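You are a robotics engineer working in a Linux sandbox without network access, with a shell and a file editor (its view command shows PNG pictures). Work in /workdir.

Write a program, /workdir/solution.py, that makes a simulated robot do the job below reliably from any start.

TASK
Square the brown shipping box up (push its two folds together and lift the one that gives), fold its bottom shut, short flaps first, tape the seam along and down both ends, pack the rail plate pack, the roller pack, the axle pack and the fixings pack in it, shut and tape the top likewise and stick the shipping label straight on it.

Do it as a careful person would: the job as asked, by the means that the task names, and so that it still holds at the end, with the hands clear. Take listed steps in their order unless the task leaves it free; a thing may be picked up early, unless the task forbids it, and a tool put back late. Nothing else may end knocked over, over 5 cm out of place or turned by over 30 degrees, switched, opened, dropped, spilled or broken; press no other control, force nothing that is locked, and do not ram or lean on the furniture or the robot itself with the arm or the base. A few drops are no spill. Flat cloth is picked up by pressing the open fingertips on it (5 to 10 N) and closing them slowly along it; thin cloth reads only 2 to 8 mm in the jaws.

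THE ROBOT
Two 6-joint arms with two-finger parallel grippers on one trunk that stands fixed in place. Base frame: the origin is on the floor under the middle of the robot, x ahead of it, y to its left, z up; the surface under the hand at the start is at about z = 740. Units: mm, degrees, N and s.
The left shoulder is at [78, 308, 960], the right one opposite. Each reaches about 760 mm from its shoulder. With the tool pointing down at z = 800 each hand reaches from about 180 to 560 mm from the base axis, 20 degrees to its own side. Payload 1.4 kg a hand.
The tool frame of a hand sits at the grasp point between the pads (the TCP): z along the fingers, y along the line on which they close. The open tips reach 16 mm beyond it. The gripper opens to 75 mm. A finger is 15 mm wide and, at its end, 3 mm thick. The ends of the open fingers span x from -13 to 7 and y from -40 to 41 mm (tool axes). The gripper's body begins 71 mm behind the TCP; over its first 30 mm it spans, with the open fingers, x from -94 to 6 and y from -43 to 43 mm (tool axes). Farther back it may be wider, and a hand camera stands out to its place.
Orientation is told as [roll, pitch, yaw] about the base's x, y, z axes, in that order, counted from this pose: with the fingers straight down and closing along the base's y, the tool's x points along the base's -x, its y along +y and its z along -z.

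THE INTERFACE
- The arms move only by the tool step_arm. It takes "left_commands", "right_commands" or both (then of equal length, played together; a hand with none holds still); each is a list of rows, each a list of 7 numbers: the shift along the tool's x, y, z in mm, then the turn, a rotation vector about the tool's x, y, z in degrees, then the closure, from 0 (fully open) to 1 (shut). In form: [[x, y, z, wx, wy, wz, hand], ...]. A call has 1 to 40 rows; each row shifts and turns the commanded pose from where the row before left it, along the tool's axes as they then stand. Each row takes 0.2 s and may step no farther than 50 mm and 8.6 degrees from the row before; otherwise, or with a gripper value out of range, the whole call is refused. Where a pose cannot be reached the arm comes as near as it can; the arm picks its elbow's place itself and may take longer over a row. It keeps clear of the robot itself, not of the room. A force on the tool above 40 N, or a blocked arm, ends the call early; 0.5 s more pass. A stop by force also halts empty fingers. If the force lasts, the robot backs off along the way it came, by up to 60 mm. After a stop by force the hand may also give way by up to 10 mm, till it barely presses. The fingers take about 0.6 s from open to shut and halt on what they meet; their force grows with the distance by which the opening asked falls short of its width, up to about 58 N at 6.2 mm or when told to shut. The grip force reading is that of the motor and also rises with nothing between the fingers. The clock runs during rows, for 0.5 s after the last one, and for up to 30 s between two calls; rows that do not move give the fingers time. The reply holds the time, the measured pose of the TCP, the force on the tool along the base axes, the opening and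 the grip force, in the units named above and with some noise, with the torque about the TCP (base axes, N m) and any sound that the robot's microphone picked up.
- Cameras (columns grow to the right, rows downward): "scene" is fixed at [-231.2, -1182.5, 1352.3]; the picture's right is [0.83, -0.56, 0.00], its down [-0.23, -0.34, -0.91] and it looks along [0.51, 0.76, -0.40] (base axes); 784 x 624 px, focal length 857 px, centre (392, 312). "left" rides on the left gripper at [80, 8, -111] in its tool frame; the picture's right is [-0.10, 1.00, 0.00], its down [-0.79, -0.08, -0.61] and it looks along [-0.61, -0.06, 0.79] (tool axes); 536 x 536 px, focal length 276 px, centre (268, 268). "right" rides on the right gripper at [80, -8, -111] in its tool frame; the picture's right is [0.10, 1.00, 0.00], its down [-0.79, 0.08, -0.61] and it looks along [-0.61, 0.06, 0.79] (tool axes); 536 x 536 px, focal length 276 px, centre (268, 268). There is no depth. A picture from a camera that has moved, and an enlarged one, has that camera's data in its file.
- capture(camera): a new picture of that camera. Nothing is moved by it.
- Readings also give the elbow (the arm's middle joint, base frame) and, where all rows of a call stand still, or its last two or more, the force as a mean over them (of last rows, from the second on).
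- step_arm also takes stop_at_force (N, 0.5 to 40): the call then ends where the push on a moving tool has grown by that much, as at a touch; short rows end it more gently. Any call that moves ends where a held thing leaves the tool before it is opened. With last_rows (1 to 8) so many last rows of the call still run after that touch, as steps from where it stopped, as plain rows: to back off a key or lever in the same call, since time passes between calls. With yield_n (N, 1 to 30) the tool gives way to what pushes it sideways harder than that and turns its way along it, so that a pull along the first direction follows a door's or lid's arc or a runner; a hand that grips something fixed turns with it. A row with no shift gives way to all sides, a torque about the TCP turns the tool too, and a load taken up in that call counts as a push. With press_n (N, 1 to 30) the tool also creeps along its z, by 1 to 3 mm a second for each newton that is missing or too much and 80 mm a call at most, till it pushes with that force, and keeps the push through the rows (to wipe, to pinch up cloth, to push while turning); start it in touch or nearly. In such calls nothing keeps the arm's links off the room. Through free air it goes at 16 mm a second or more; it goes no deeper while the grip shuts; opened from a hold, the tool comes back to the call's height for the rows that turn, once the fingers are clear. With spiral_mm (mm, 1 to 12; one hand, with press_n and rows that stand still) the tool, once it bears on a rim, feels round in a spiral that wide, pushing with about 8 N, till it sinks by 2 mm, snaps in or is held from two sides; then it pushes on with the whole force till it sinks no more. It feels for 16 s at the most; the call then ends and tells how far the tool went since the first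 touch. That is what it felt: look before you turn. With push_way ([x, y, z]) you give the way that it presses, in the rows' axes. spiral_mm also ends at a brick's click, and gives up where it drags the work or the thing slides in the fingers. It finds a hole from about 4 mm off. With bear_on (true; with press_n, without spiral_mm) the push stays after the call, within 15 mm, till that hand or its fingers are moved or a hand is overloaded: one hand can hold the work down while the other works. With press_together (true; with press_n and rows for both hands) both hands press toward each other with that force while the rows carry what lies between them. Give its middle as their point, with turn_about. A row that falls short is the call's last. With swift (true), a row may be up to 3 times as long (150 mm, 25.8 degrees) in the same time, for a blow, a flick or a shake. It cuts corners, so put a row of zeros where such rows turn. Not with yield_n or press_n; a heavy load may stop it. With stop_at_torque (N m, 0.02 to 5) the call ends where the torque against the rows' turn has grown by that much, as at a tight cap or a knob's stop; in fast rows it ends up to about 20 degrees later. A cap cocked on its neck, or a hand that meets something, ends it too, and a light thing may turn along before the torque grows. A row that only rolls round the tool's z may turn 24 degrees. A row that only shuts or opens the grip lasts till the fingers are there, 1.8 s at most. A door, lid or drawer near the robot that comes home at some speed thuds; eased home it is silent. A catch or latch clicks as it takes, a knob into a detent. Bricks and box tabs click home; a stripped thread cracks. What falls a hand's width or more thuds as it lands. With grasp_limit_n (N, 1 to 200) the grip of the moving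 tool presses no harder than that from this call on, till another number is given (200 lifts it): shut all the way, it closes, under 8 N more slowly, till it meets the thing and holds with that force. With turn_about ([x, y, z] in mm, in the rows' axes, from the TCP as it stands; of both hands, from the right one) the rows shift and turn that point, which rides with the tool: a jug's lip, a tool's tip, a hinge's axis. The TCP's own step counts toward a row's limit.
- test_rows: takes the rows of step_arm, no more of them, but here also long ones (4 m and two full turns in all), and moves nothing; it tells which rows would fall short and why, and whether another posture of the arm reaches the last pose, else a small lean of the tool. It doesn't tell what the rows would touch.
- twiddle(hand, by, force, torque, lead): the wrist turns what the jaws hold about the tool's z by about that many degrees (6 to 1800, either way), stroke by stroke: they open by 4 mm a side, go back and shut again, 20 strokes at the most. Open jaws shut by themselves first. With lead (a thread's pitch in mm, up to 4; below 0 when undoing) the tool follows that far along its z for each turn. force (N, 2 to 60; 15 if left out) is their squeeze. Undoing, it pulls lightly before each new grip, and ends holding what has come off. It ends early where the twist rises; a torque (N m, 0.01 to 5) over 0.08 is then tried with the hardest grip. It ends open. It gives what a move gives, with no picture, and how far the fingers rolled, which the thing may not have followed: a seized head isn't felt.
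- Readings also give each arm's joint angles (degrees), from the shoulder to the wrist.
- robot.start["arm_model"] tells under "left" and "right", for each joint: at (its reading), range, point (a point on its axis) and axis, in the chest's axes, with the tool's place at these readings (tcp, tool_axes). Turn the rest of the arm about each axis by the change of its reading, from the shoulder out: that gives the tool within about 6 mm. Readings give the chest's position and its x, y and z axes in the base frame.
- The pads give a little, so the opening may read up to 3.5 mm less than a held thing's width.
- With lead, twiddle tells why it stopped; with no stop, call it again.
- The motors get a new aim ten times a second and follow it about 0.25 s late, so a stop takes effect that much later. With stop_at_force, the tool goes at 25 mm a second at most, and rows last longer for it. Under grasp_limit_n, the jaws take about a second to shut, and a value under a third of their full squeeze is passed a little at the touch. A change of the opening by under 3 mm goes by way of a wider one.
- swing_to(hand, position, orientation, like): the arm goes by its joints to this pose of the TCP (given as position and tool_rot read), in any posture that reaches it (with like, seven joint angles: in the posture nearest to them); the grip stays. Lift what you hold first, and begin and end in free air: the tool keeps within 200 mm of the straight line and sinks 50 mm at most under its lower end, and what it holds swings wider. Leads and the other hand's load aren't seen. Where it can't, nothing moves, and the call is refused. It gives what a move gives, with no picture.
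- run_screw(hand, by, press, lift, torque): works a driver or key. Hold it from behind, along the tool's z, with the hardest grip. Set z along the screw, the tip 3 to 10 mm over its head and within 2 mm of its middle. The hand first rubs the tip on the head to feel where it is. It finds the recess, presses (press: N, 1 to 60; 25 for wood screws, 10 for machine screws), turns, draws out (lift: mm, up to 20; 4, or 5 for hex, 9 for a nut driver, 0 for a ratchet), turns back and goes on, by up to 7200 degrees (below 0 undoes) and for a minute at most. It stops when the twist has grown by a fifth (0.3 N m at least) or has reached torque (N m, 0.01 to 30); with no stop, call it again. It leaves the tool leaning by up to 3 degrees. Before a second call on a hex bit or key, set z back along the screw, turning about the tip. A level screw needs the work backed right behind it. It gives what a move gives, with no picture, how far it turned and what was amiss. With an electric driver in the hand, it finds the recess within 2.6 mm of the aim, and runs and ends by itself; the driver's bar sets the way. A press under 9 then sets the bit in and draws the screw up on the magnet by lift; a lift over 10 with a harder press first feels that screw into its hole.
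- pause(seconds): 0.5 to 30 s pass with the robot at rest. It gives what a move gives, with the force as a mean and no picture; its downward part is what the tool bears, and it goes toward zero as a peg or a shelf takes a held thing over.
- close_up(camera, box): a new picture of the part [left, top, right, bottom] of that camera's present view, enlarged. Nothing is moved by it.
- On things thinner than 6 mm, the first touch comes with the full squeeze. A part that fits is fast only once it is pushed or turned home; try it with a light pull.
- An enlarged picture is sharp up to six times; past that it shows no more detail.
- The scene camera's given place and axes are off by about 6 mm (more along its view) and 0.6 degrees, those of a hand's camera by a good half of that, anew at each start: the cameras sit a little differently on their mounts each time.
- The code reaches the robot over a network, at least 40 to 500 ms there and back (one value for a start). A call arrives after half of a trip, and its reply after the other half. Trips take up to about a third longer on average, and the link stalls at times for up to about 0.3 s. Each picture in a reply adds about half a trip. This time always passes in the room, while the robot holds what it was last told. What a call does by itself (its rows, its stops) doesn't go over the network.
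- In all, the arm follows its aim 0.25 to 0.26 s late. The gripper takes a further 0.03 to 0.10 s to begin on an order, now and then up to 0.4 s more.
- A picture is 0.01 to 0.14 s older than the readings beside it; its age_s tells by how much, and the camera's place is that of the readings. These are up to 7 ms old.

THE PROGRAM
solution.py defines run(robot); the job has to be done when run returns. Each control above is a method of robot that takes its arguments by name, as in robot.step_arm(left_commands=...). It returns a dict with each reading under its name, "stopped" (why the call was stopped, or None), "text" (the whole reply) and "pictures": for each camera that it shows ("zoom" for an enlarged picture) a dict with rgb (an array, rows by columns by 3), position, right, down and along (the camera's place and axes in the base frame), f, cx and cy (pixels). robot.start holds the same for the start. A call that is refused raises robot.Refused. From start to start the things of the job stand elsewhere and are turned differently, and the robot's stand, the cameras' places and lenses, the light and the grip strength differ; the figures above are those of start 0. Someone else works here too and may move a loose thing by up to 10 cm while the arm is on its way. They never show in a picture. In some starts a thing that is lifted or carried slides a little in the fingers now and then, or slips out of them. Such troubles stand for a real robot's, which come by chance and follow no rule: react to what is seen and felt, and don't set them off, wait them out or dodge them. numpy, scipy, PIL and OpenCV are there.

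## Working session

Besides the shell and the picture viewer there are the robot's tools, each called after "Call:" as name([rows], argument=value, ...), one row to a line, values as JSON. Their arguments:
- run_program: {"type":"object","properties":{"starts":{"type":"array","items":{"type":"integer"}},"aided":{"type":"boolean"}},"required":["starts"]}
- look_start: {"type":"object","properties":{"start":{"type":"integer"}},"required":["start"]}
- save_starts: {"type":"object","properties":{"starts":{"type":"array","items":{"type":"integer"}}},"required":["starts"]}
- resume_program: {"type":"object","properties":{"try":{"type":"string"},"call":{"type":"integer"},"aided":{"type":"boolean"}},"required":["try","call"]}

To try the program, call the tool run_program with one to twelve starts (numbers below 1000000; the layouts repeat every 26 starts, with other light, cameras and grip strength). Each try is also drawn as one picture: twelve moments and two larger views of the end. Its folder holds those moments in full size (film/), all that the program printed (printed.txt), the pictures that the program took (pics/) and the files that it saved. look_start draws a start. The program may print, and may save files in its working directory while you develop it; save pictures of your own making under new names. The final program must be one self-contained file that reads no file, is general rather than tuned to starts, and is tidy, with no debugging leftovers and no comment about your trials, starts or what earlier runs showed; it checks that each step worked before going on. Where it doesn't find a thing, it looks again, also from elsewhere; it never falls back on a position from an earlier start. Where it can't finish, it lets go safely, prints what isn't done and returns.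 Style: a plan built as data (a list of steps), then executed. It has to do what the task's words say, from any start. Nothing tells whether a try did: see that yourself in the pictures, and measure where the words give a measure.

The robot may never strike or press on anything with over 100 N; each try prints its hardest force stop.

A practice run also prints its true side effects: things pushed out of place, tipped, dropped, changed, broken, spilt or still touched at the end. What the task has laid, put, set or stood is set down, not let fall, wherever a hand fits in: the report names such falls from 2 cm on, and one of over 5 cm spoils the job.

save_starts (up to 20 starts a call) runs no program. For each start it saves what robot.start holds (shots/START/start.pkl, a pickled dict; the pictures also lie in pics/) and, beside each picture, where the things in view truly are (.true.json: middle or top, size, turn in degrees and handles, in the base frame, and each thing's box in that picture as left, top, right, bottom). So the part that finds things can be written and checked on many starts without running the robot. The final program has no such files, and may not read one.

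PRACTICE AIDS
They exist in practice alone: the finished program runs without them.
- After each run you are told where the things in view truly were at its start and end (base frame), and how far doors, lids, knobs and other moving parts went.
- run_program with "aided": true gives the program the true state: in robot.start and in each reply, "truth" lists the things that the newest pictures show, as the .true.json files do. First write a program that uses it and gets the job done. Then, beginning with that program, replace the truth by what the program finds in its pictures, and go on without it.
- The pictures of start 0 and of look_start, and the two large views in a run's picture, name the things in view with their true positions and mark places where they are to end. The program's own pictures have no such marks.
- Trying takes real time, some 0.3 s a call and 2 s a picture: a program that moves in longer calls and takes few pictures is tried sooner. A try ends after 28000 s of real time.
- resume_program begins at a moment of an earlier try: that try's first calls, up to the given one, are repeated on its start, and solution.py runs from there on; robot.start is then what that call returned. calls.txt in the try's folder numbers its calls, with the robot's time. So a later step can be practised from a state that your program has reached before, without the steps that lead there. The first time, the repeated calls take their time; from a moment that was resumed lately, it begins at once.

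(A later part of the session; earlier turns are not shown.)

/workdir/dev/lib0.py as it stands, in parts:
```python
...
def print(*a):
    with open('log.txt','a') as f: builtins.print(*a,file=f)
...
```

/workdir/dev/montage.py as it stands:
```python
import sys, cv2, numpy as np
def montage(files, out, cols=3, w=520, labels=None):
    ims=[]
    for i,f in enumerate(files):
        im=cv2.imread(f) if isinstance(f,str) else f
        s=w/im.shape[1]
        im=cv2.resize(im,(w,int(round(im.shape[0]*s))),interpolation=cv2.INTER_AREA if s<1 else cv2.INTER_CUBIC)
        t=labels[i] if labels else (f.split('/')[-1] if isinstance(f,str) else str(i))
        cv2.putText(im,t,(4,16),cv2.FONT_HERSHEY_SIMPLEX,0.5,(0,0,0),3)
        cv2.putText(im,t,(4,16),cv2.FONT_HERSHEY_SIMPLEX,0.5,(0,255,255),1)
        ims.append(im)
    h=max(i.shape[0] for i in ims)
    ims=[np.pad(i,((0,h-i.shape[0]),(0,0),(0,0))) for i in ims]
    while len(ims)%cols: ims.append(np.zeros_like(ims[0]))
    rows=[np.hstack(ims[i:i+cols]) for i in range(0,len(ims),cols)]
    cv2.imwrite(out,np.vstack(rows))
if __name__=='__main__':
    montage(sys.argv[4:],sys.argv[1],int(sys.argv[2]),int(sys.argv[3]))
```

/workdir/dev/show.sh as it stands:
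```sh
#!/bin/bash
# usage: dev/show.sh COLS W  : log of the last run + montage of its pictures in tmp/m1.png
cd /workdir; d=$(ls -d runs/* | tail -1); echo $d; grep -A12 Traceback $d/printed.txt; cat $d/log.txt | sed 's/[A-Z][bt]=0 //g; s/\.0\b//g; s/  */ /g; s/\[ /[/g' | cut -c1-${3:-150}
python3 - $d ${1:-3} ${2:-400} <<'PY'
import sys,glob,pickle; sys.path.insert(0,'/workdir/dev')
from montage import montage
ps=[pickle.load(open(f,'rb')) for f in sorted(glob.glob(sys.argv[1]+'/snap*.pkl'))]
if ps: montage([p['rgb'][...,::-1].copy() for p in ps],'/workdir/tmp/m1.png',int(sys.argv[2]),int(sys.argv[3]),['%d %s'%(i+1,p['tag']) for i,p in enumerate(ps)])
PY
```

```bash
cd /workdir && dev/show.sh | sed -n '/TRIAL/,$p' | grep -v ' l at' | sed 's/Bw=[0-9]* //'
```

```text
TRIAL (25, 0, 0, 1, 8) h -1.7 0.9 8:2(4) 12:2(8) 16:2(13) 20:5(17)
22 a10 r at 372,-380,781 err -1,-48,-12 F -1,-8,0 w0
 >> Lw=8 Rw=8 ([429, -97, 743], -101, 1)
24 a20 r at 375,-381,811 err -1,-17,-6 F 1,-3,-1 w0
 >> Lw=5 Rw=5 ([430, -97, 754], -100, 6)
26 a40 r at 384,-375,854 err 4,-22,-5 F 0,-5,0 w0
 >> Lw=5 Rw=5 ([432, -96, 768], -99, 12)
28 a70 r at 397,-310,880 err 4,-14,-7 F 1,-3,0 w0
 >> Lw=61 Rw=61 ([433, -105, 744], -98, 1)
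29 a90 r at 405,-253,895 err 5,-9,-3 F -2,-1,-1 w0
 >> Lw=58 Rw=58 ([435, -106, 782], -97, 16)
31 a75 r at 393,-283,889 err -1,0,-2 F -1,0,0 w0
 >> Lw=36 Rw=36 ([431, -103, 786], -99, 22)
32 a60 r at 387,-319,878 err -1,-1,-2 F 0,2,-1 w0
 >> Lw=36 Rw=36 ([430, -107, 770], -99, 14)
34 a45 r at 381,-346,865 err -1,-1,-2 F 0,0,0 w0
 >> Fb=1 Lw=36 Rw=36 ([430, -109, 757], -98, 8)
36 a90 r at 406,-253,895 err 5,-9,-3 F 1,-3,2 w0
 >> Fb=1 Lw=57 Rw=57 ([435, -108, 777], -96, 17)
38 a110 r at 423,-204,896 err 14,-12,6 F 1,-2,1 w0
 >> Fb=1 Lw=38 Rw=38 ([446, -92, 810], -91, 35)
39 a130 r at 418,-148,867 err 2,-2,3 F -1,-2,2 w0
 >> Fb=1 Lw=31 Rw=31 ([444, -77, 828], -92, 46)
41 a110 r at 406,-190,884 err -3,2,-6 F 0,0,0 w0
 >> Fb=1 Lw=30 Rw=30 ([443, -86, 818], -93, 40)
42 a95 r at 400,-230,892 err -3,0,-5 F 0,0,0 w0
 >> Fb=1 Lw=29 Rw=29 ([443, -93, 808], -93, 34)
44 a80 r at 394,-270,892 err -2,0,-3 F -2,1,0 w0
 >> Fb=1 Lw=30 Rw=30 ([442, -99, 798], -93, 28)
45 a65 r at 389,-306,882 err -1,0,-2 F 0,1,-1 w0
 >> Lw=30 Rw=30 ([441, -105, 782], -93, 20)
 >> Lw=30 Rw=30 ([441, -105, 782], -93, 20)
 >> Lw=30 Rw=30 ([441, -105, 782], -93, 20)
```

View /workdir/tmp/m1.png

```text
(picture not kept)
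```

```bash
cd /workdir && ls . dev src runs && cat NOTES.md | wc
```

```text
.:
NOTES.md
dev
pics
runs
shots
solution.py
src
start0
tmp

dev:
cur_exp.py
exp.sh
lib0.py
mock.py
montage.py
show.sh
sq.py
vis.py

runs:
003_start0
004_start0
005_start10
006_start4
007_start10
008_start10
009_start2
010_start10
011_start10
012_start10
013_start10

src:
a_geom.py
     14     461    2602
```

```bash
cd /workdir && ls && cat src/a_geom.py
```

```text
dev
pics
runs
shots
solution.py
src
start0
tmp
import math

import cv2
import numpy as np
from scipy.optimize import least_squares
from scipy.spatial.transform import Rotation

# ---------------------------------------------------------------- geometry
# Poses are 4 x 4 matrices in the base frame; lengths are mm, angles degrees.

SIDES = ("left", "right")
TABLE = 740.0
EX, EY, EZ = np.eye(3)
TOOL_DOWN = np.diag([-1.0, 1.0, -1.0])


def vec(*values):
    return np.array(values, float)


def norm(v):
    return float(np.linalg.norm(v))


def unit(v):
    return np.asarray(v, float) / max(norm(v), 1e-9)


def sin(angle):
    return math.sin(math.radians(angle))


def cos(angle):
    return math.cos(math.radians(angle))


def heading(v):
    return math.degrees(math.atan2(v[1], v[0]))


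def wrap(angle, period=360.0):
    return (angle + period / 2) % period - period / 2


def turn(axis, angle):
    x, y, z = unit(axis)
    k = np.array([[0, -z, y], [z, 0, -x], [-y, x, 0]])
    return np.eye(3) + sin(angle) * k + (1 - cos(angle)) * k @ k


def from_rotvec(w):
    return turn(w, norm(w))


def to_rotvec(rot):
    return np.degrees(Rotation.from_matrix(rot).as_rotvec())


def pose(point=(0, 0, 0), rot=None):
    m = np.eye(4)
    m[:3, 3] = point
    if rot is not None:
        m[:3, :3] = rot
    return m


def flat_pose(x, y, z, yaw):
    return pose((x, y, z), turn(EZ, yaw))


def inverse(m):
    return pose(-m[:3, :3].T @ m[:3, 3], m[:3, :3].T)


def apply(m, points):
    return np.asarray(points, float) @ m[:3, :3].T + m[:3, 3]


def shifted(m, by):
    return pose(m[:3, 3] + by, m[:3, :3])


def blend(a, b, share):
    w = to_rotvec(a[:3, :3].T @ b[:3, :3])
    return pose(a[:3, 3] + share * (b[:3, 3] - a[:3, 3]), a[:3, :3] @ from_rotvec(share * w))


def gap(a, b):
    """Distance and angle between two poses."""
    return norm(a[:3, 3] - b[:3, 3]), norm(to_rotvec(a[:3, :3].T @ b[:3, :3]))


def tool_axes(along, closing):
    """Tool orientation with the fingers along one direction, closing as nearly as can be along another."""
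    z = unit(along)
    y = unit(np.asarray(closing, float) - np.dot(closing, z) * z)
    return np.column_stack([np.cross(y, z), y, z])


# ---------------------------------------------------------------- arm kinematics
# Joints: base, shoulder, elbow, wrist pitch, wrist yaw, roll; both arms are counted in the same sense.

ARM_BASE = {"left": vec(60, 300, 960), "right": vec(60, -300, 960)}
SHOULDER_OUT, UPPER_ARM, FOREARM, FOREARM_RISE, WRIST_LINK = 20.0, 264.0, 245.0, 60.0, 74.0
WRIST_IN_TOOL = vec(-44.0, 0.0, -166.3)
JOINT_LOW = vec(-148, -88, 2, -88, -88, -118)
JOINT_HIGH = vec(148, 118, 175, 88, 88, 118)


def solve_arm(side, tool):
    """Joint angles for a tool pose, the degrees left to the nearest limit, and the points of the arm."""
    wrist = apply(tool, WRIST_IN_TOOL) - ARM_BASE[side]
    base = heading(wrist)
    plane = turn(EZ, base)
    along = plane.T @ tool[:3, 2]
    yaw = math.degrees(math.asin(min(1.0, max(-1.0, along[1]))))
    dip = wrap(heading((along[0], -along[2])) - 45) + 45
    out = math.hypot(wrist[0], wrist[1]) - SHOULDER_OUT - WRIST_LINK * cos(dip)
    up = wrist[2] + WRIST_LINK * sin(dip)
    span, fore = max(math.hypot(out, up), 1.0), math.hypot(FOREARM, FOREARM_RISE)
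    used = min(max(span, 20.0), UPPER_ARM + fore - 0.01)
    inner = math.degrees(math.acos((UPPER_ARM ** 2 + used ** 2 - fore ** 2) / (2 * UPPER_ARM * used)))
    shoulder = heading((up, out)) - inner
    elbow_at = UPPER_ARM * vec(sin(shoulder), cos(shoulder))
    fore_dip = heading((FOREARM, FOREARM_RISE)) - heading(vec(out, up) - elbow_at)
    roll_frame = (plane @ turn(EY, dip) @ turn(EZ, yaw)).T @ tool[:3, 1]
    joints = vec(base, shoulder, 90 + fore_dip - shoulder, dip - fore_dip, yaw, heading(roll_frame[1:]))
    spare = min(np.min(joints - JOINT_LOW), np.min(JOINT_HIGH - joints), (UPPER_ARM + fore - span) / 2)
    points = [vec(SHOULDER_OUT, 0, 0), vec(SHOULDER_OUT + elbow_at[0], 0, elbow_at[1]), vec(SHOULDER_OUT + out, 0, up)]
    return joints, float(spare), np.array([plane @ p for p in points] + [wrist]) + ARM_BASE[side]


ARM_CHAIN = [(vec(0, 0, 0), EZ), (vec(SHOULDER_OUT, 0, 0), EY), (vec(0, 0, UPPER_ARM), EY),
             (vec(FOREARM, 0, FOREARM_RISE), EY), (vec(WRIST_LINK, 0, 0), EZ), (vec(0, 0, 0), EX)]
TOOL_ON_WRIST = pose((166.3, 0, -44.0), np.array([[0, 0, 1.0], [0, 1, 0], [-1, 0, 0]]))
JOINT_ZERO = vec(0, 0, 90, 0, 0, 0)


def arm_frames(side, joints):
    """Tool pose, and a point and the direction of each joint's axis."""
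    m, points, axes = pose(ARM_BASE[side]), [], []
    for (offset, axis), angle in zip(ARM_CHAIN, joints - JOINT_ZERO):
        m = m @ pose(offset, turn(axis, angle))
        points.append(m[:3, 3])
        axes.append(m[:3, :3] @ axis)
    return m @ TOOL_ON_WRIST, np.array(points), np.array(axes)


def joint_torques(side, joints, point, force):
    """Torque (N m) about each joint of a force that acts at a point of the tool."""
    tool, points, axes = arm_frames(side, joints)
    return np.sum(np.cross(apply(tool, point) - points, force) * axes, axis=1) / 1000
```

```bash
cd /workdir && cat dev/lib0.py dev/exp.sh dev/show.sh dev/mock.py dev/sq.py
```

```text
import pickle, time
np.set_printoptions(precision=1, suppress=True, linewidth=170)
import builtins
def print(*a):
    with open('log.txt','a') as f: builtins.print(*a,file=f)
class Rig:
    def __init__(self, robot):
        self.robot = robot
        self.last = robot.start
        if 'left_position' not in self.last: self.last = robot.pause(seconds=0.5)
        self.aim = {s: self.at(s) for s in SIDES}
        self.grip = {s: float(np.clip(1 - self.last[s + '_width'] / 75, 0, 1)) for s in SIDES}
        for s in SIDES:
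            if self.last[s+'_finger_force']>8: self.grip[s]=1.0
        self.n = 0
    def at(self, side):
        r, p, y = self.last[side + '_tool_rot']
        return pose(self.last[side + '_position'], turn(EZ, y) @ turn(EY, p) @ turn(EX, r) @ TOOL_DOWN)
    def force(self, side): return np.array(self.last[side + '_wrist_force'])
    def move(self, left=None, right=None, speed=200., spin=40., lg=None, rg=None, rest=0, tag='', **kw):
        paths = {}
        for s, w, g in (('left', left, lg), ('right', right, rg)):
            if w is None and g is None: continue
            if g is not None: self.grip[s] = g
            if w is None: w = self.aim[s]
            paths[s] = [self.aim[s]] + (list(w) if isinstance(w, list) else [w])
        n = max(len(p) for p in paths.values())
        for s in paths: paths[s] += [paths[s][-1]] * (n - len(paths[s]))
        fine = {s: [] for s in paths}
        for i in range(1, n):
            k = 1
            for s in paths:
                d, a = gap(paths[s][i - 1], paths[s][i])
                k = max(k, math.ceil(d / (speed * .2)), math.ceil(a / (spin * .2)))
            for s in paths: fine[s] += [blend(paths[s][i - 1], paths[s][i], (j + 1) / k) for j in range(k)]
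        for s in paths:
            fine[s] += [fine[s][-1]] * rest
            sp = [solve_arm(s, p)[1] for p in fine[s]]
            if min(sp) < 1: print('  !! unreachable', tag, s, int(np.argmin(sp)), len(sp), min(sp), solve_arm(s, fine[s][int(np.argmin(sp))])[0])
        total = len(next(iter(fine.values())))
        for i in range(0, total, 40):
            args = {}
            for s in paths:
                prev = self.aim[s]; rows = []
                for p in fine[s][i:i + 40]:
                    d = inverse(prev) @ p
                    rows.append([float(v) for v in (*d[:3, 3], *to_rotvec(d[:3, :3]), self.grip[s])]); prev = p
                args[s + '_commands'] = rows; self.aim[s] = prev
            self.last = self.robot.step_arm(**args, **kw)
            if self.last['stopped']:
                print('  STOPPED', tag, self.last['stopped'])
                for s in paths: self.aim[s] = self.at(s)
                break
            extra = [l for l in self.last['text'].split('\n') if not l.startswith(('time', 'left_', 'right_', 'chest', 'left joints', 'right joints', 'stops so'))]
            if extra: print('  TEXT', extra)
        for s in paths: self.show(s, tag)
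        return not self.last['stopped']
    def show(self, s, tag=''):
        a = self.at(s); I=lambda v: ','.join('%d' % round(x) for x in v)
        e = a[:3, 3] - self.aim[s][:3, 3]
        pickle.dump({k:v for k,v in self.last.items() if k!='pictures'}, open('last.pkl','wb'))
        if tag or norm(e) > 8: print(f"{self.last['time']:.0f} {tag} {s[0]} at {I(a[:3, 3])} err {I(e)} F {I(self.force(s))} w{self.last[s + '_width']:.0f}")
    def snap(self, cam, box=None, tag=''):
        r = self.robot.capture(camera=cam) if box is None else self.robot.close_up(camera=cam, box=[int(v) for v in box])
        pic = next(iter(r['pictures'].values()))
        self.n += 1
        d = dict(pic); d['truth'] = r.get('truth'); d['read'] = {k: v for k, v in self.last.items() if k not in ('pictures', 'text', 'truth')}; d['cam'] = cam; d['tag'] = tag
        pickle.dump(d, open(f'snap{self.n:03d}.pkl', 'wb'))
        self.truth = r.get('truth')
        return d
def things(t):
    if isinstance(t, dict): t = t.get('things', t)
    return {x['name'].replace('brown shipping box ', ''): x for x in t or []}
def state(g, tag=''):
    t = things(g.last.get('truth'))
    ab = {'left':'L','right':'R','front':'F','back':'B','wall':'w','bottom':'b','top':'t','flap':''}
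    s = ' '.join(''.join(ab[w] for w in k.split()) + '=%d' % v['now'] for k, v in sorted(t.items(), key=lambda kv: kv[0].split()[::-1]) if 'now' in v and 'gun' not in k)
    b = t.get('brown shipping box')
    print('     >>', tag, s, (b['centre'], b['yaw'], b['tilt']) if b else '', *[(k[:3], t[k]['centre'], t[k]['yaw'], t[k]['tilt']) for k in g.watch if k in t])
    return t
Rig.watch = []
def tip(point, R, at=(-3, 0, 16)):
    return pose(np.asarray(point, float) - R @ vec(*at), R)
def D(x,y,z,yaw=0,pitch=0,roll=0): return pose((x,y,z),turn(EZ,yaw)@turn(EY,-pitch)@turn(EX,roll)@TOOL_DOWN)
def zoom(g, point, size, tag=''):
    if not hasattr(g,'sc'):
        g.sc = g.robot.start['pictures'].get('scene') or g.snap('scene')
    p = g.sc
    c = np.array([p['right'], p['down'], p['along']]) @ (np.asarray(point) - p['position'])
    u, v = c[:2] / c[2] * p['f'] + [p['cx'], p['cy']]; h = size / 2 / c[2] * p['f']; w = h * 784 / 624
    return g.snap('scene', [max(0,u - w), max(0,v - h), min(784,u + w), min(624,v + h)], tag)
KP=vec(80,80,80,10,10,10)
def push(side,T,F,at=(-3,0,16)):
    q=solve_arm(side,T)[0]
    return arm_frames(side,q+np.degrees(joint_torques(side,q,at,np.asarray(F,float))/KP))[0]
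def jl(g,s):
    q=solve_arm(s,g.at(s))[0]; tool,pts,ax=arm_frames(s,q)
    tau=joint_torques(s,q,(0,0,0),g.force(s))+ax@g.last[s+'_wrist_torque']
    print('       dq',q-solve_arm(s,g.aim[s])[0],'tau',tau)
#!/bin/bash
# usage: dev/exp.sh < experiment code
cd /workdir; cat > dev/cur_exp.py; cat src/a_geom.py dev/lib0.py dev/cur_exp.py > solution.py; python3 dev/mock.py
#!/bin/bash
# usage: dev/show.sh COLS W  : log of the last run + montage of its pictures in tmp/m1.png
cd /workdir; d=$(ls -d runs/* | tail -1); echo $d; grep -A12 Traceback $d/printed.txt; cat $d/log.txt | sed 's/[A-Z][bt]=0 //g; s/\.0\b//g; s/  */ /g; s/\[ /[/g' | cut -c1-${3:-150}
python3 - $d ${1:-3} ${2:-400} <<'PY'
import sys,glob,pickle; sys.path.insert(0,'/workdir/dev')
from montage import montage
ps=[pickle.load(open(f,'rb')) for f in sorted(glob.glob(sys.argv[1]+'/snap*.pkl'))]
if ps: montage([p['rgb'][...,::-1].copy() for p in ps],'/workdir/tmp/m1.png',int(sys.argv[2]),int(sys.argv[3]),['%d %s'%(i+1,p['tag']) for i,p in enumerate(ps)])
PY
import sys, pickle, json, os
sys.path.insert(0,'/workdir')
import solution as S, numpy as np
from scipy.spatial.transform import Rotation
class Mock:
    class Refused(Exception): pass
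    def __init__(s,n):
        s.start=pickle.load(open(f'/workdir/shots/{n}/start.pkl','rb'))
        th={}
        for c in ('scene','left','right'):
            for t in json.load(open(f'/workdir/shots/{n}/pics/000_{c}.true.json'))['things']: th[t['name']]=t
        s.start['truth']=list(th.values()); s.r=dict(s.start)
        if os.environ.get('FROM'):
            s.r.update(pickle.load(open(os.environ['FROM'],'rb'))); s.start=dict(s.r)
        s.T={}
        for k in S.SIDES:
            r,p,y=s.r[k+'_tool_rot']; s.T[k]=S.pose(s.r[k+'_position'],S.turn(S.EZ,y)@S.turn(S.EY,p)@S.turn(S.EX,r)@S.TOOL_DOWN)
    def step_arm(s,left_commands=None,right_commands=None,**kw):
        for k,rows in (('left',left_commands),('right',right_commands)):
            for r in rows or []:
                s.T[k]=s.T[k]@S.pose(r[:3],S.from_rotvec(r[3:6])); s.r[k+'_width']=75*(1-r[6])
            p=s.T[k][:3,3].copy(); p[2]+=max(0,740-S.apply(s.T[k],(-3,0,16))[2])
            s.r[k+'_position']=list(p); s.r[k+'_tool_rot']=list(Rotation.from_matrix(s.T[k][:3,:3]@S.TOOL_DOWN).as_euler('xyz',degrees=True))
        return dict(s.r)
    def pause(s,**k): return dict(s.r)
    def capture(s,camera,**k): return dict(s.r,pictures={camera:s.start['pictures'][camera]})
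    close_up=capture
os.makedirs('/tmp/mock',exist_ok=True); os.chdir('/tmp/mock'); open('log.txt','w').close()
import warnings; warnings.simplefilter('ignore')
S.run(Mock(int(os.environ.get('S',10))))
print(''.join(l for l in open('log.txt') if '!!' in l) or 'reach ok')
def wall(g):
    t=things(g.last['truth']); return t['left wall']['now'] if 'left wall' in t else t['right wall']['now'] if 'right wall' in t else 180-t['back wall']['now']
def boxF(g):
    b=things(g.last['truth'])['brown shipping box']; return flat_pose(*b['centre'][:2],740,b['yaw'])
def drag(g):
    F=boxF(g); G=flat_pose(432,-122,740,-97)
    if gap(F,G)[0]<22: return
    a=apply(F,(85,0,15)); b=apply(G,(85,0,15)); y0=heading(F[:3,0])+90; y1=-7
    g.move(right=[D(*a[:2],820,y0),D(*a,y0)],rg=0); g.move(right=[D(*b,y1),D(*b[:2],820,y1)],speed=60)
def square(g,tl=25,tr=25,dl=0,dr=6,down=8,plan=None,forces=(8,12,16,20,24),lift=14):
    drag(g)
    F=boxF(g); Q=F[:3,:3]
    P=lambda u,v,z: apply(F,(u,v,z))
    RL=Q@tool_axes((sin(tl),0.2,-cos(tl)),(-1,0,0))
    RL2=Q@tool_axes((sin(50),0.3,-cos(50)),(-1,0,0))
    RR=Q@tool_axes((-sin(tr),0.1,-cos(tr)),(-1,0,0))
    RR2=Q@tool_axes((-sin(50),0.3,-cos(50)),(-1,0,0))
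    g.move(left=tip(P(-150,0,70),RL),right=tip(P(312,0,70),RR),lg=1,rg=1)
    g.move(left=tip(P(-150,0,-12),RL),right=tip(P(312,0,-12),RR),speed=60)
    zl=apply(g.at('left'),(-3,0,16))[2]-740+dl; zr=apply(g.at('right'),(-3,0,16))[2]-740+dr
    g.move(left=tip(P(-132,0,zl+1),RL),right=tip(P(312,0,zr+1),RR),speed=60)
    def L(a,f): return push('left',tip(P(-132,0,zl),blend(pose(rot=RL),pose(rot=RL2),np.clip((a-30)/50,0,1))[:3,:3]),Q@(f,0,-down))
    def R(a,f):
        r=np.interp(a,[0,30,70],[172,172,155]); off=np.interp(a,[0,30,70],[0,0,6])
        return push('right',tip(P(120+r*cos(a)+off*sin(a),0,zr+r*sin(a)-off*cos(a)-off),blend(pose(rot=RR),pose(rot=RR2),min(1,a/60))[:3,:3]),Q@(-f*cos(a*.41),0,-f*sin(a*.41)))
    for f in (0,6): g.move(left=L(0,f),right=R(0,f),speed=50)
    h=lambda s: round(apply(g.at(s),(-3,0,16))[2]-740-(zl-dl if s=='left' else zr-dr),1)
    out=[(tl,tr,dl,dr,down),'h',h('left'),h('right')]
    a0=lift/3
    for f in forces:
        g.move(left=L(a0,f),right=R(a0,f),speed=50); fl=norm(g.force('right'))
        out.append('%d:%d(%d)'%(f,wall(g),fl))
        if wall(g)>3 or (fl<3 and f>10): break
    print('TRIAL',*out)
    if not plan:
        g.move(left=tip(P(-150,0,zl+2),RL),right=tip(P(312,0,zr),RR),speed=80)
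        g.move(left=tip(P(-150,0,70),RL),right=tip(P(312,0,70),RR))
        return
    ff=lambda a: np.interp(a,[0,5,10,20,40,70],[f,f,f*.7,6,3,1])
    for a1 in plan:
        A=np.linspace(a0,a1,int(abs(a1-a0)/5)+2)[1:]; a0=a1
        g.move(left=[L(a,ff(a)) for a in A],right=[R(a,ff(a)) for a in A],speed=70,tag='a%d'%a1); state(g)
        if a1 in (40,90,130): g.snap('scene')
    return F
```

View /workdir/start0/pics/000_scene.png

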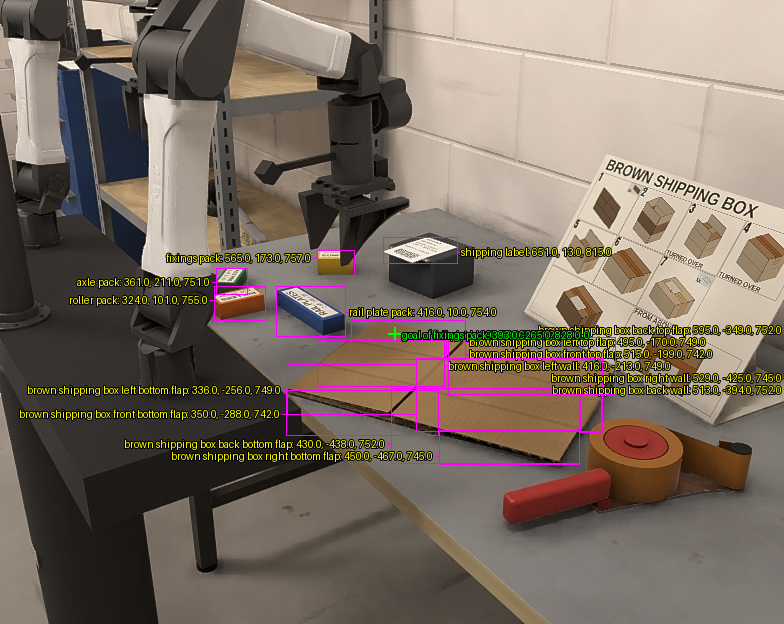

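```bash
cd /workdir && python3 -c "
import json
for c in ('scene','right','left'):
    for t in json.load(open(f'shots/10/pics/000_{c}.true.json'))['things']: print(c,t)
"; ls runs; ls runs/013*; cat dev/vis.py
```

```text
scene {'name': 'brown shipping box', 'centre': [447.0, -71.0, 742.0], 'size': [240.0, 101.0, 4.0], 'yaw': -100.0, 'tilt': 0, 'foot_top_z': [740.0, 743.0]}
scene {'name': 'rail plate pack', 'centre': [502.0, 234.0, 754.0], 'size': [155.0, 43.0, 28.0], 'yaw': -9.0, 'tilt': 0, 'foot_top_z': [740.0, 768.0], 'box': [355, 267, 426, 292]}
scene {'name': 'brown shipping box inside', 'top': [403.0, -63.0, 828.0], 'size': [228.0, 158.0], 'yaw': -100.0}
scene {'name': 'roller pack', 'centre': [292.0, 145.0, 755.0], 'size': [82.0, 44.0, 30.0], 'yaw': 153.0, 'tilt': 0, 'foot_top_z': [740.0, 770.0], 'box': [269, 296, 322, 326]}
scene {'name': 'axle pack', 'centre': [253.0, 15.0, 751.0], 'size': [74.0, 40.0, 22.0], 'yaw': -91.0, 'tilt': 0, 'foot_top_z': [740.0, 762.0], 'box': [269, 332, 301, 370]}
scene {'name': 'fixings pack', 'centre': [340.0, 296.0, 757.0], 'size': [70.0, 46.0, 34.0], 'yaw': -12.0, 'tilt': 0, 'foot_top_z': [740.0, 774.0], 'box': [289, 262, 326, 288]}
scene {'name': 'shipping label', 'centre': [570.0, 120.0, 815.0], 'size': [76.0, 114.0, 0.0], 'yaw': -90.0, 'tilt': 0, 'foot_top_z': [814.0, 816.0], 'box': [413, 257, 488, 279]}
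scene {'name': 'brown shipping box front bottom flap', 'centre': [355.0, -55.0, 742.0], 'handles': [[327.0, -11.0, 742.0]], 'moves': 'turns', 'axis': [0.17, 0.99, 0.0], 'pivot': [397.0, -62.0, 742.0], 'now': 0.0, 'shut_open': [90.0, 0.0], 'box': [327, 333, 389, 416]}
scene {'name': 'brown shipping box left bottom flap', 'centre': [365.0, -21.0, 749.0], 'handles': [[326.0, -42.0, 750.0]], 'moves': 'turns', 'axis': [-0.17, -0.99, 0.03], 'pivot': [407.0, -28.0, 749.0], 'now': 0.0, 'shut_open': [90.0, 0.0], 'box': [330, 328, 393, 382]}
scene {'name': 'brown shipping box back bottom flap', 'centre': [327.0, -223.0, 752.0], 'handles': [[286.0, -255.0, 752.0]], 'moves': 'turns', 'axis': [-0.17, -0.99, 0.0], 'pivot': [369.0, -230.0, 752.0], 'now': 0.0, 'shut_open': [90.0, 0.0], 'box': [331, 379, 416, 497]}
scene {'name': 'brown shipping box left wall', 'centre': [453.0, -36.0, 749.0], 'moves': 'turns', 'axis': [-0.99, 0.17, 0.0], 'pivot': [439.0, -120.0, 750.0], 'now': 2.0, 'shut_open': [90.0, 0.0], 'box': [381, 325, 456, 377]}
scene {'name': 'brown shipping box back wall', 'centre': [419.0, -238.0, 752.0], 'moves': 'turns', 'axis': [-0.99, 0.17, 0.0], 'pivot': [399.0, -357.0, 750.0], 'now': 178.0, 'shut_open': [90.0, 0.0], 'box': [389, 373, 505, 493]}
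scene {'name': 'brown shipping box right bottom flap', 'centre': [324.0, -258.0, 745.0], 'handles': [[295.0, -225.0, 744.0]], 'moves': 'turns', 'axis': [0.17, 0.99, -0.03], 'pivot': [367.0, -265.0, 745.0], 'now': -0.0, 'shut_open': [90.0, 0.0], 'box': [343, 491, 416, 500]}
scene {'name': 'brown shipping box right wall', 'centre': [413.0, -273.0, 745.0], 'moves': 'turns', 'axis': [-0.99, 0.17, 0.0], 'pivot': [427.0, -189.0, 743.0], 'now': 2.0, 'shut_open': [90.0, 0.0], 'box': [419, 486, 502, 495]}
scene {'name': 'brown shipping box left top flap', 'centre': [542.0, -51.0, 749.0], 'handles': [[576.0, -57.0, 749.0]], 'moves': 'turns', 'axis': [0.17, 0.99, -0.03], 'pivot': [499.0, -44.0, 749.0], 'now': 0.0, 'shut_open': [90.0, 0.0], 'box': [435, 323, 512, 374]}
scene {'name': 'brown shipping box front top flap', 'centre': [540.0, -86.0, 742.0], 'handles': [[574.0, -92.0, 742.0]], 'moves': 'turns', 'axis': [-0.17, -0.99, 0.0], 'pivot': [497.0, -79.0, 742.0], 'now': 0.0, 'shut_open': [90.0, 0.0]}
right {'name': 'brown shipping box', 'centre': [447.0, -71.0, 742.0], 'size': [240.0, 101.0, 4.0], 'yaw': -100.0, 'tilt': 0, 'foot_top_z': [740.0, 743.0]}
right {'name': 'rail plate pack', 'centre': [502.0, 234.0, 754.0], 'size': [155.0, 43.0, 28.0], 'yaw': -9.0, 'tilt': 0, 'foot_top_z': [740.0, 768.0], 'box': [416, 247, 521, 335]}
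right {'name': 'brown shipping box inside', 'top': [403.0, -63.0, 828.0], 'size': [228.0, 158.0], 'yaw': -100.0}
right {'name': 'roller pack', 'centre': [292.0, 145.0, 755.0], 'size': [82.0, 44.0, 30.0], 'yaw': 153.0, 'tilt': 0, 'foot_top_z': [740.0, 770.0], 'box': [437, 87, 536, 191]}
right {'name': 'axle pack', 'centre': [253.0, 15.0, 751.0], 'size': [74.0, 40.0, 22.0], 'yaw': -91.0, 'tilt': 0, 'foot_top_z': [740.0, 762.0], 'box': [334, 44, 436, 111]}
right {'name': 'fixings pack', 'centre': [340.0, 296.0, 757.0], 'size': [70.0, 46.0, 34.0], 'yaw': -12.0, 'tilt': 0, 'foot_top_z': [740.0, 774.0]}
right {'name': 'shipping label', 'centre': [570.0, 120.0, 815.0], 'size': [76.0, 114.0, 0.0], 'yaw': -90.0, 'tilt': 0, 'foot_top_z': [814.0, 816.0], 'box': [401, 325, 426, 341]}
right {'name': 'brown shipping box front bottom flap', 'centre': [355.0, -55.0, 742.0], 'handles': [[327.0, -11.0, 742.0]], 'moves': 'turns', 'axis': [0.17, 0.99, 0.0], 'pivot': [397.0, -62.0, 742.0], 'now': 0.0, 'shut_open': [90.0, 0.0], 'box': [189, 101, 398, 198]}
right {'name': 'brown shipping box left bottom flap', 'centre': [365.0, -21.0, 749.0], 'handles': [[326.0, -42.0, 750.0]], 'moves': 'turns', 'axis': [-0.17, -0.99, 0.03], 'pivot': [407.0, -28.0, 749.0], 'now': 0.0, 'shut_open': [90.0, 0.0], 'box': [239, 129, 398, 235]}
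right {'name': 'brown shipping box back bottom flap', 'centre': [327.0, -223.0, 752.0], 'handles': [[286.0, -255.0, 752.0]], 'moves': 'turns', 'axis': [-0.17, -0.99, 0.0], 'pivot': [369.0, -230.0, 752.0], 'now': 0.0, 'shut_open': [90.0, 0.0], 'box': [0, 43, 252, 199]}
right {'name': 'brown shipping box left wall', 'centre': [453.0, -36.0, 749.0], 'moves': 'turns', 'axis': [-0.99, 0.17, 0.0], 'pivot': [439.0, -120.0, 750.0], 'now': 2.0, 'shut_open': [90.0, 0.0], 'box': [223, 203, 363, 283]}
right {'name': 'brown shipping box back wall', 'centre': [419.0, -238.0, 752.0], 'moves': 'turns', 'axis': [-0.99, 0.17, 0.0], 'pivot': [399.0, -357.0, 750.0], 'now': 178.0, 'shut_open': [90.0, 0.0], 'box': [14, 139, 238, 264]}
right {'name': 'brown shipping box right bottom flap', 'centre': [324.0, -258.0, 745.0], 'handles': [[295.0, -225.0, 744.0]], 'moves': 'turns', 'axis': [0.17, 0.99, -0.03], 'pivot': [367.0, -265.0, 745.0], 'now': -0.0, 'shut_open': [90.0, 0.0]}
right {'name': 'brown shipping box right wall', 'centre': [413.0, -273.0, 745.0], 'moves': 'turns', 'axis': [-0.99, 0.17, 0.0], 'pivot': [427.0, -189.0, 743.0], 'now': 2.0, 'shut_open': [90.0, 0.0]}
right {'name': 'brown shipping box left top flap', 'centre': [542.0, -51.0, 749.0], 'handles': [[576.0, -57.0, 749.0]], 'moves': 'turns', 'axis': [0.17, 0.99, -0.03], 'pivot': [499.0, -44.0, 749.0], 'now': 0.0, 'shut_open': [90.0, 0.0], 'box': [215, 262, 325, 319]}
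right {'name': 'brown shipping box front top flap', 'centre': [540.0, -86.0, 742.0], 'handles': [[574.0, -92.0, 742.0]], 'moves': 'turns', 'axis': [-0.17, -0.99, 0.0], 'pivot': [497.0, -79.0, 742.0], 'now': 0.0, 'shut_open': [90.0, 0.0], 'box': [212, 262, 225, 299]}
left {'name': 'brown shipping box', 'centre': [447.0, -71.0, 742.0], 'size': [240.0, 101.0, 4.0], 'yaw': -100.0, 'tilt': 0, 'foot_top_z': [740.0, 743.0], 'box': [42, 217, 183, 263]}
left {'name': 'rail plate pack', 'centre': [502.0, 234.0, 754.0], 'size': [155.0, 43.0, 28.0], 'yaw': -9.0, 'tilt': 0, 'foot_top_z': [740.0, 768.0], 'box': [290, 214, 336, 313]}
left {'name': 'brown shipping box inside', 'top': [403.0, -63.0, 828.0], 'size': [228.0, 158.0], 'yaw': -100.0}
left {'name': 'roller pack', 'centre': [292.0, 145.0, 755.0], 'size': [82.0, 44.0, 30.0], 'yaw': 153.0, 'tilt': 0, 'foot_top_z': [740.0, 770.0], 'box': [179, 53, 246, 163]}
left {'name': 'axle pack', 'centre': [253.0, 15.0, 751.0], 'size': [74.0, 40.0, 22.0], 'yaw': -91.0, 'tilt': 0, 'foot_top_z': [740.0, 762.0], 'box': [18, 54, 122, 114]}
left {'name': 'fixings pack', 'centre': [340.0, 296.0, 757.0], 'size': [70.0, 46.0, 34.0], 'yaw': -12.0, 'tilt': 0, 'foot_top_z': [740.0, 774.0], 'box': [333, 100, 405, 185]}
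left {'name': 'shipping label', 'centre': [570.0, 120.0, 815.0], 'size': [76.0, 114.0, 0.0], 'yaw': -90.0, 'tilt': 0, 'foot_top_z': [814.0, 816.0], 'box': [206, 308, 267, 360]}
left {'name': 'brown shipping box front bottom flap', 'centre': [355.0, -55.0, 742.0], 'handles': [[327.0, -11.0, 742.0]], 'moves': 'turns', 'axis': [0.17, 0.99, 0.0], 'pivot': [397.0, -62.0, 742.0], 'now': 0.0, 'shut_open': [90.0, 0.0], 'box': [0, 149, 172, 222]}
left {'name': 'brown shipping box left bottom flap', 'centre': [365.0, -21.0, 749.0], 'handles': [[326.0, -42.0, 750.0]], 'moves': 'turns', 'axis': [-0.17, -0.99, 0.03], 'pivot': [407.0, -28.0, 749.0], 'now': 0.0, 'shut_open': [90.0, 0.0], 'box': [13, 156, 171, 228]}
left {'name': 'brown shipping box back bottom flap', 'centre': [327.0, -223.0, 752.0], 'handles': [[286.0, -255.0, 752.0]], 'moves': 'turns', 'axis': [-0.17, -0.99, 0.0], 'pivot': [369.0, -230.0, 752.0], 'now': 0.0, 'shut_open': [90.0, 0.0], 'box': [0, 152, 43, 220]}
left {'name': 'brown shipping box left wall', 'centre': [453.0, -36.0, 749.0], 'moves': 'turns', 'axis': [-0.99, 0.17, 0.0], 'pivot': [439.0, -120.0, 750.0], 'now': 2.0, 'shut_open': [90.0, 0.0], 'box': [46, 222, 182, 280]}
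left {'name': 'brown shipping box back wall', 'centre': [419.0, -238.0, 752.0], 'moves': 'turns', 'axis': [-0.99, 0.17, 0.0], 'pivot': [399.0, -357.0, 750.0], 'now': 178.0, 'shut_open': [90.0, 0.0], 'box': [0, 218, 76, 278]}
left {'name': 'brown shipping box right bottom flap', 'centre': [324.0, -258.0, 745.0], 'handles': [[295.0, -225.0, 744.0]], 'moves': 'turns', 'axis': [0.17, 0.99, -0.03], 'pivot': [367.0, -265.0, 745.0], 'now': -0.0, 'shut_open': [90.0, 0.0]}
left {'name': 'brown shipping box right wall', 'centre': [413.0, -273.0, 745.0], 'moves': 'turns', 'axis': [-0.99, 0.17, 0.0], 'pivot': [427.0, -189.0, 743.0], 'now': 2.0, 'shut_open': [90.0, 0.0]}
left {'name': 'brown shipping box left top flap', 'centre': [542.0, -51.0, 749.0], 'handles': [[576.0, -57.0, 749.0]], 'moves': 'turns', 'axis': [0.17, 0.99, -0.03], 'pivot': [499.0, -44.0, 749.0], 'now': 0.0, 'shut_open': [90.0, 0.0], 'box': [76, 276, 170, 315]}
left {'name': 'brown shipping box front top flap', 'centre': [540.0, -86.0, 742.0], 'handles': [[574.0, -92.0, 742.0]], 'moves': 'turns', 'axis': [-0.17, -0.99, 0.0], 'pivot': [497.0, -79.0, 742.0], 'now': 0.0, 'shut_open': [90.0, 0.0], 'box': [75, 277, 94, 311]}
003_start0
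004_start0
005_start10
006_start4
007_start10
008_start10
009_start2
010_start10
011_start10
012_start10
013_start10
calls.txt
film
film.png
last.pkl
log.txt
pics
printed.txt
snap001.pkl
snap002.pkl
snap003.pkl
snap004.pkl
snap005.pkl
solution.py
import sys, pickle, json, glob
sys.path.insert(0,'/workdir/src'); sys.path.insert(0,'/workdir/dev')
from a_geom import *
from montage import montage
np.set_printoptions(precision=2,suppress=True,linewidth=170)
def things(t):
    if isinstance(t, dict): t = t.get('things', t)
    return {x['name'].replace('brown shipping box ', ''): x for x in t or []}
def campose(p):
    R=np.column_stack([p['right'],p['down'],p['along']]); u,s,v=np.linalg.svd(R)
    return pose(p['position'],u@v)
def proj(p,P,T=None):
    c=apply(inverse(campose(p) if T is None else T),P)
    return c[...,:2]/c[...,2:]*p['f']+[p['cx']-.5,p['cy']-.5]
def back(p,uv,z,T=None):
    T=campose(p) if T is None else T
    uv=np.atleast_2d(np.array(uv,float))
    d=np.column_stack([(uv[:,0]+.5-p['cx'])/p['f'],(uv[:,1]+.5-p['cy'])/p['f'],np.ones(len(uv))])@T[:3,:3].T
    return T[:3,3]+d*((z-T[2,3])/d[:,2:])
def loadpic(path):
    d=json.load(open(path.replace('.png','.json'))); d['rgb']=cv2.imread(path)[...,::-1].copy(); return d
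def ortho(p,F,xr,yr,s=1.0,T=None):
    xs=np.arange(xr[0],xr[1],1/s); ys=np.arange(yr[1],yr[0],-1/s)
    X,Y=np.meshgrid(xs,ys); P=apply(F,np.stack([X,Y,0*X],-1))
    uv=proj(p,P,T).astype(np.float32)
    return cv2.remap(np.ascontiguousarray(p['rgb'][...,::-1]),uv[...,0],uv[...,1],cv2.INTER_CUBIC)
def grid(im,xr,yr,s,step=20):
    for x in range(int(np.ceil(xr[0]/step))*step,int(xr[1]),step):
        for y in range(int(np.ceil(yr[0]/step))*step,int(yr[1]),step):
            cv2.drawMarker(im,(int(round((x-xr[0])*s)),int(round((yr[1]-y)*s))),(255,255,0),cv2.MARKER_CROSS,4)
        cv2.putText(im,str(x),(int((x-xr[0])*s)-8,12),0,.35,(0,255,255),1)
    for y in range(int(np.ceil(yr[0]/step))*step,int(yr[1]),step): cv2.putText(im,str(y),(0,int((yr[1]-y)*s)+4),0,.35,(0,255,255),1)
    return im
```

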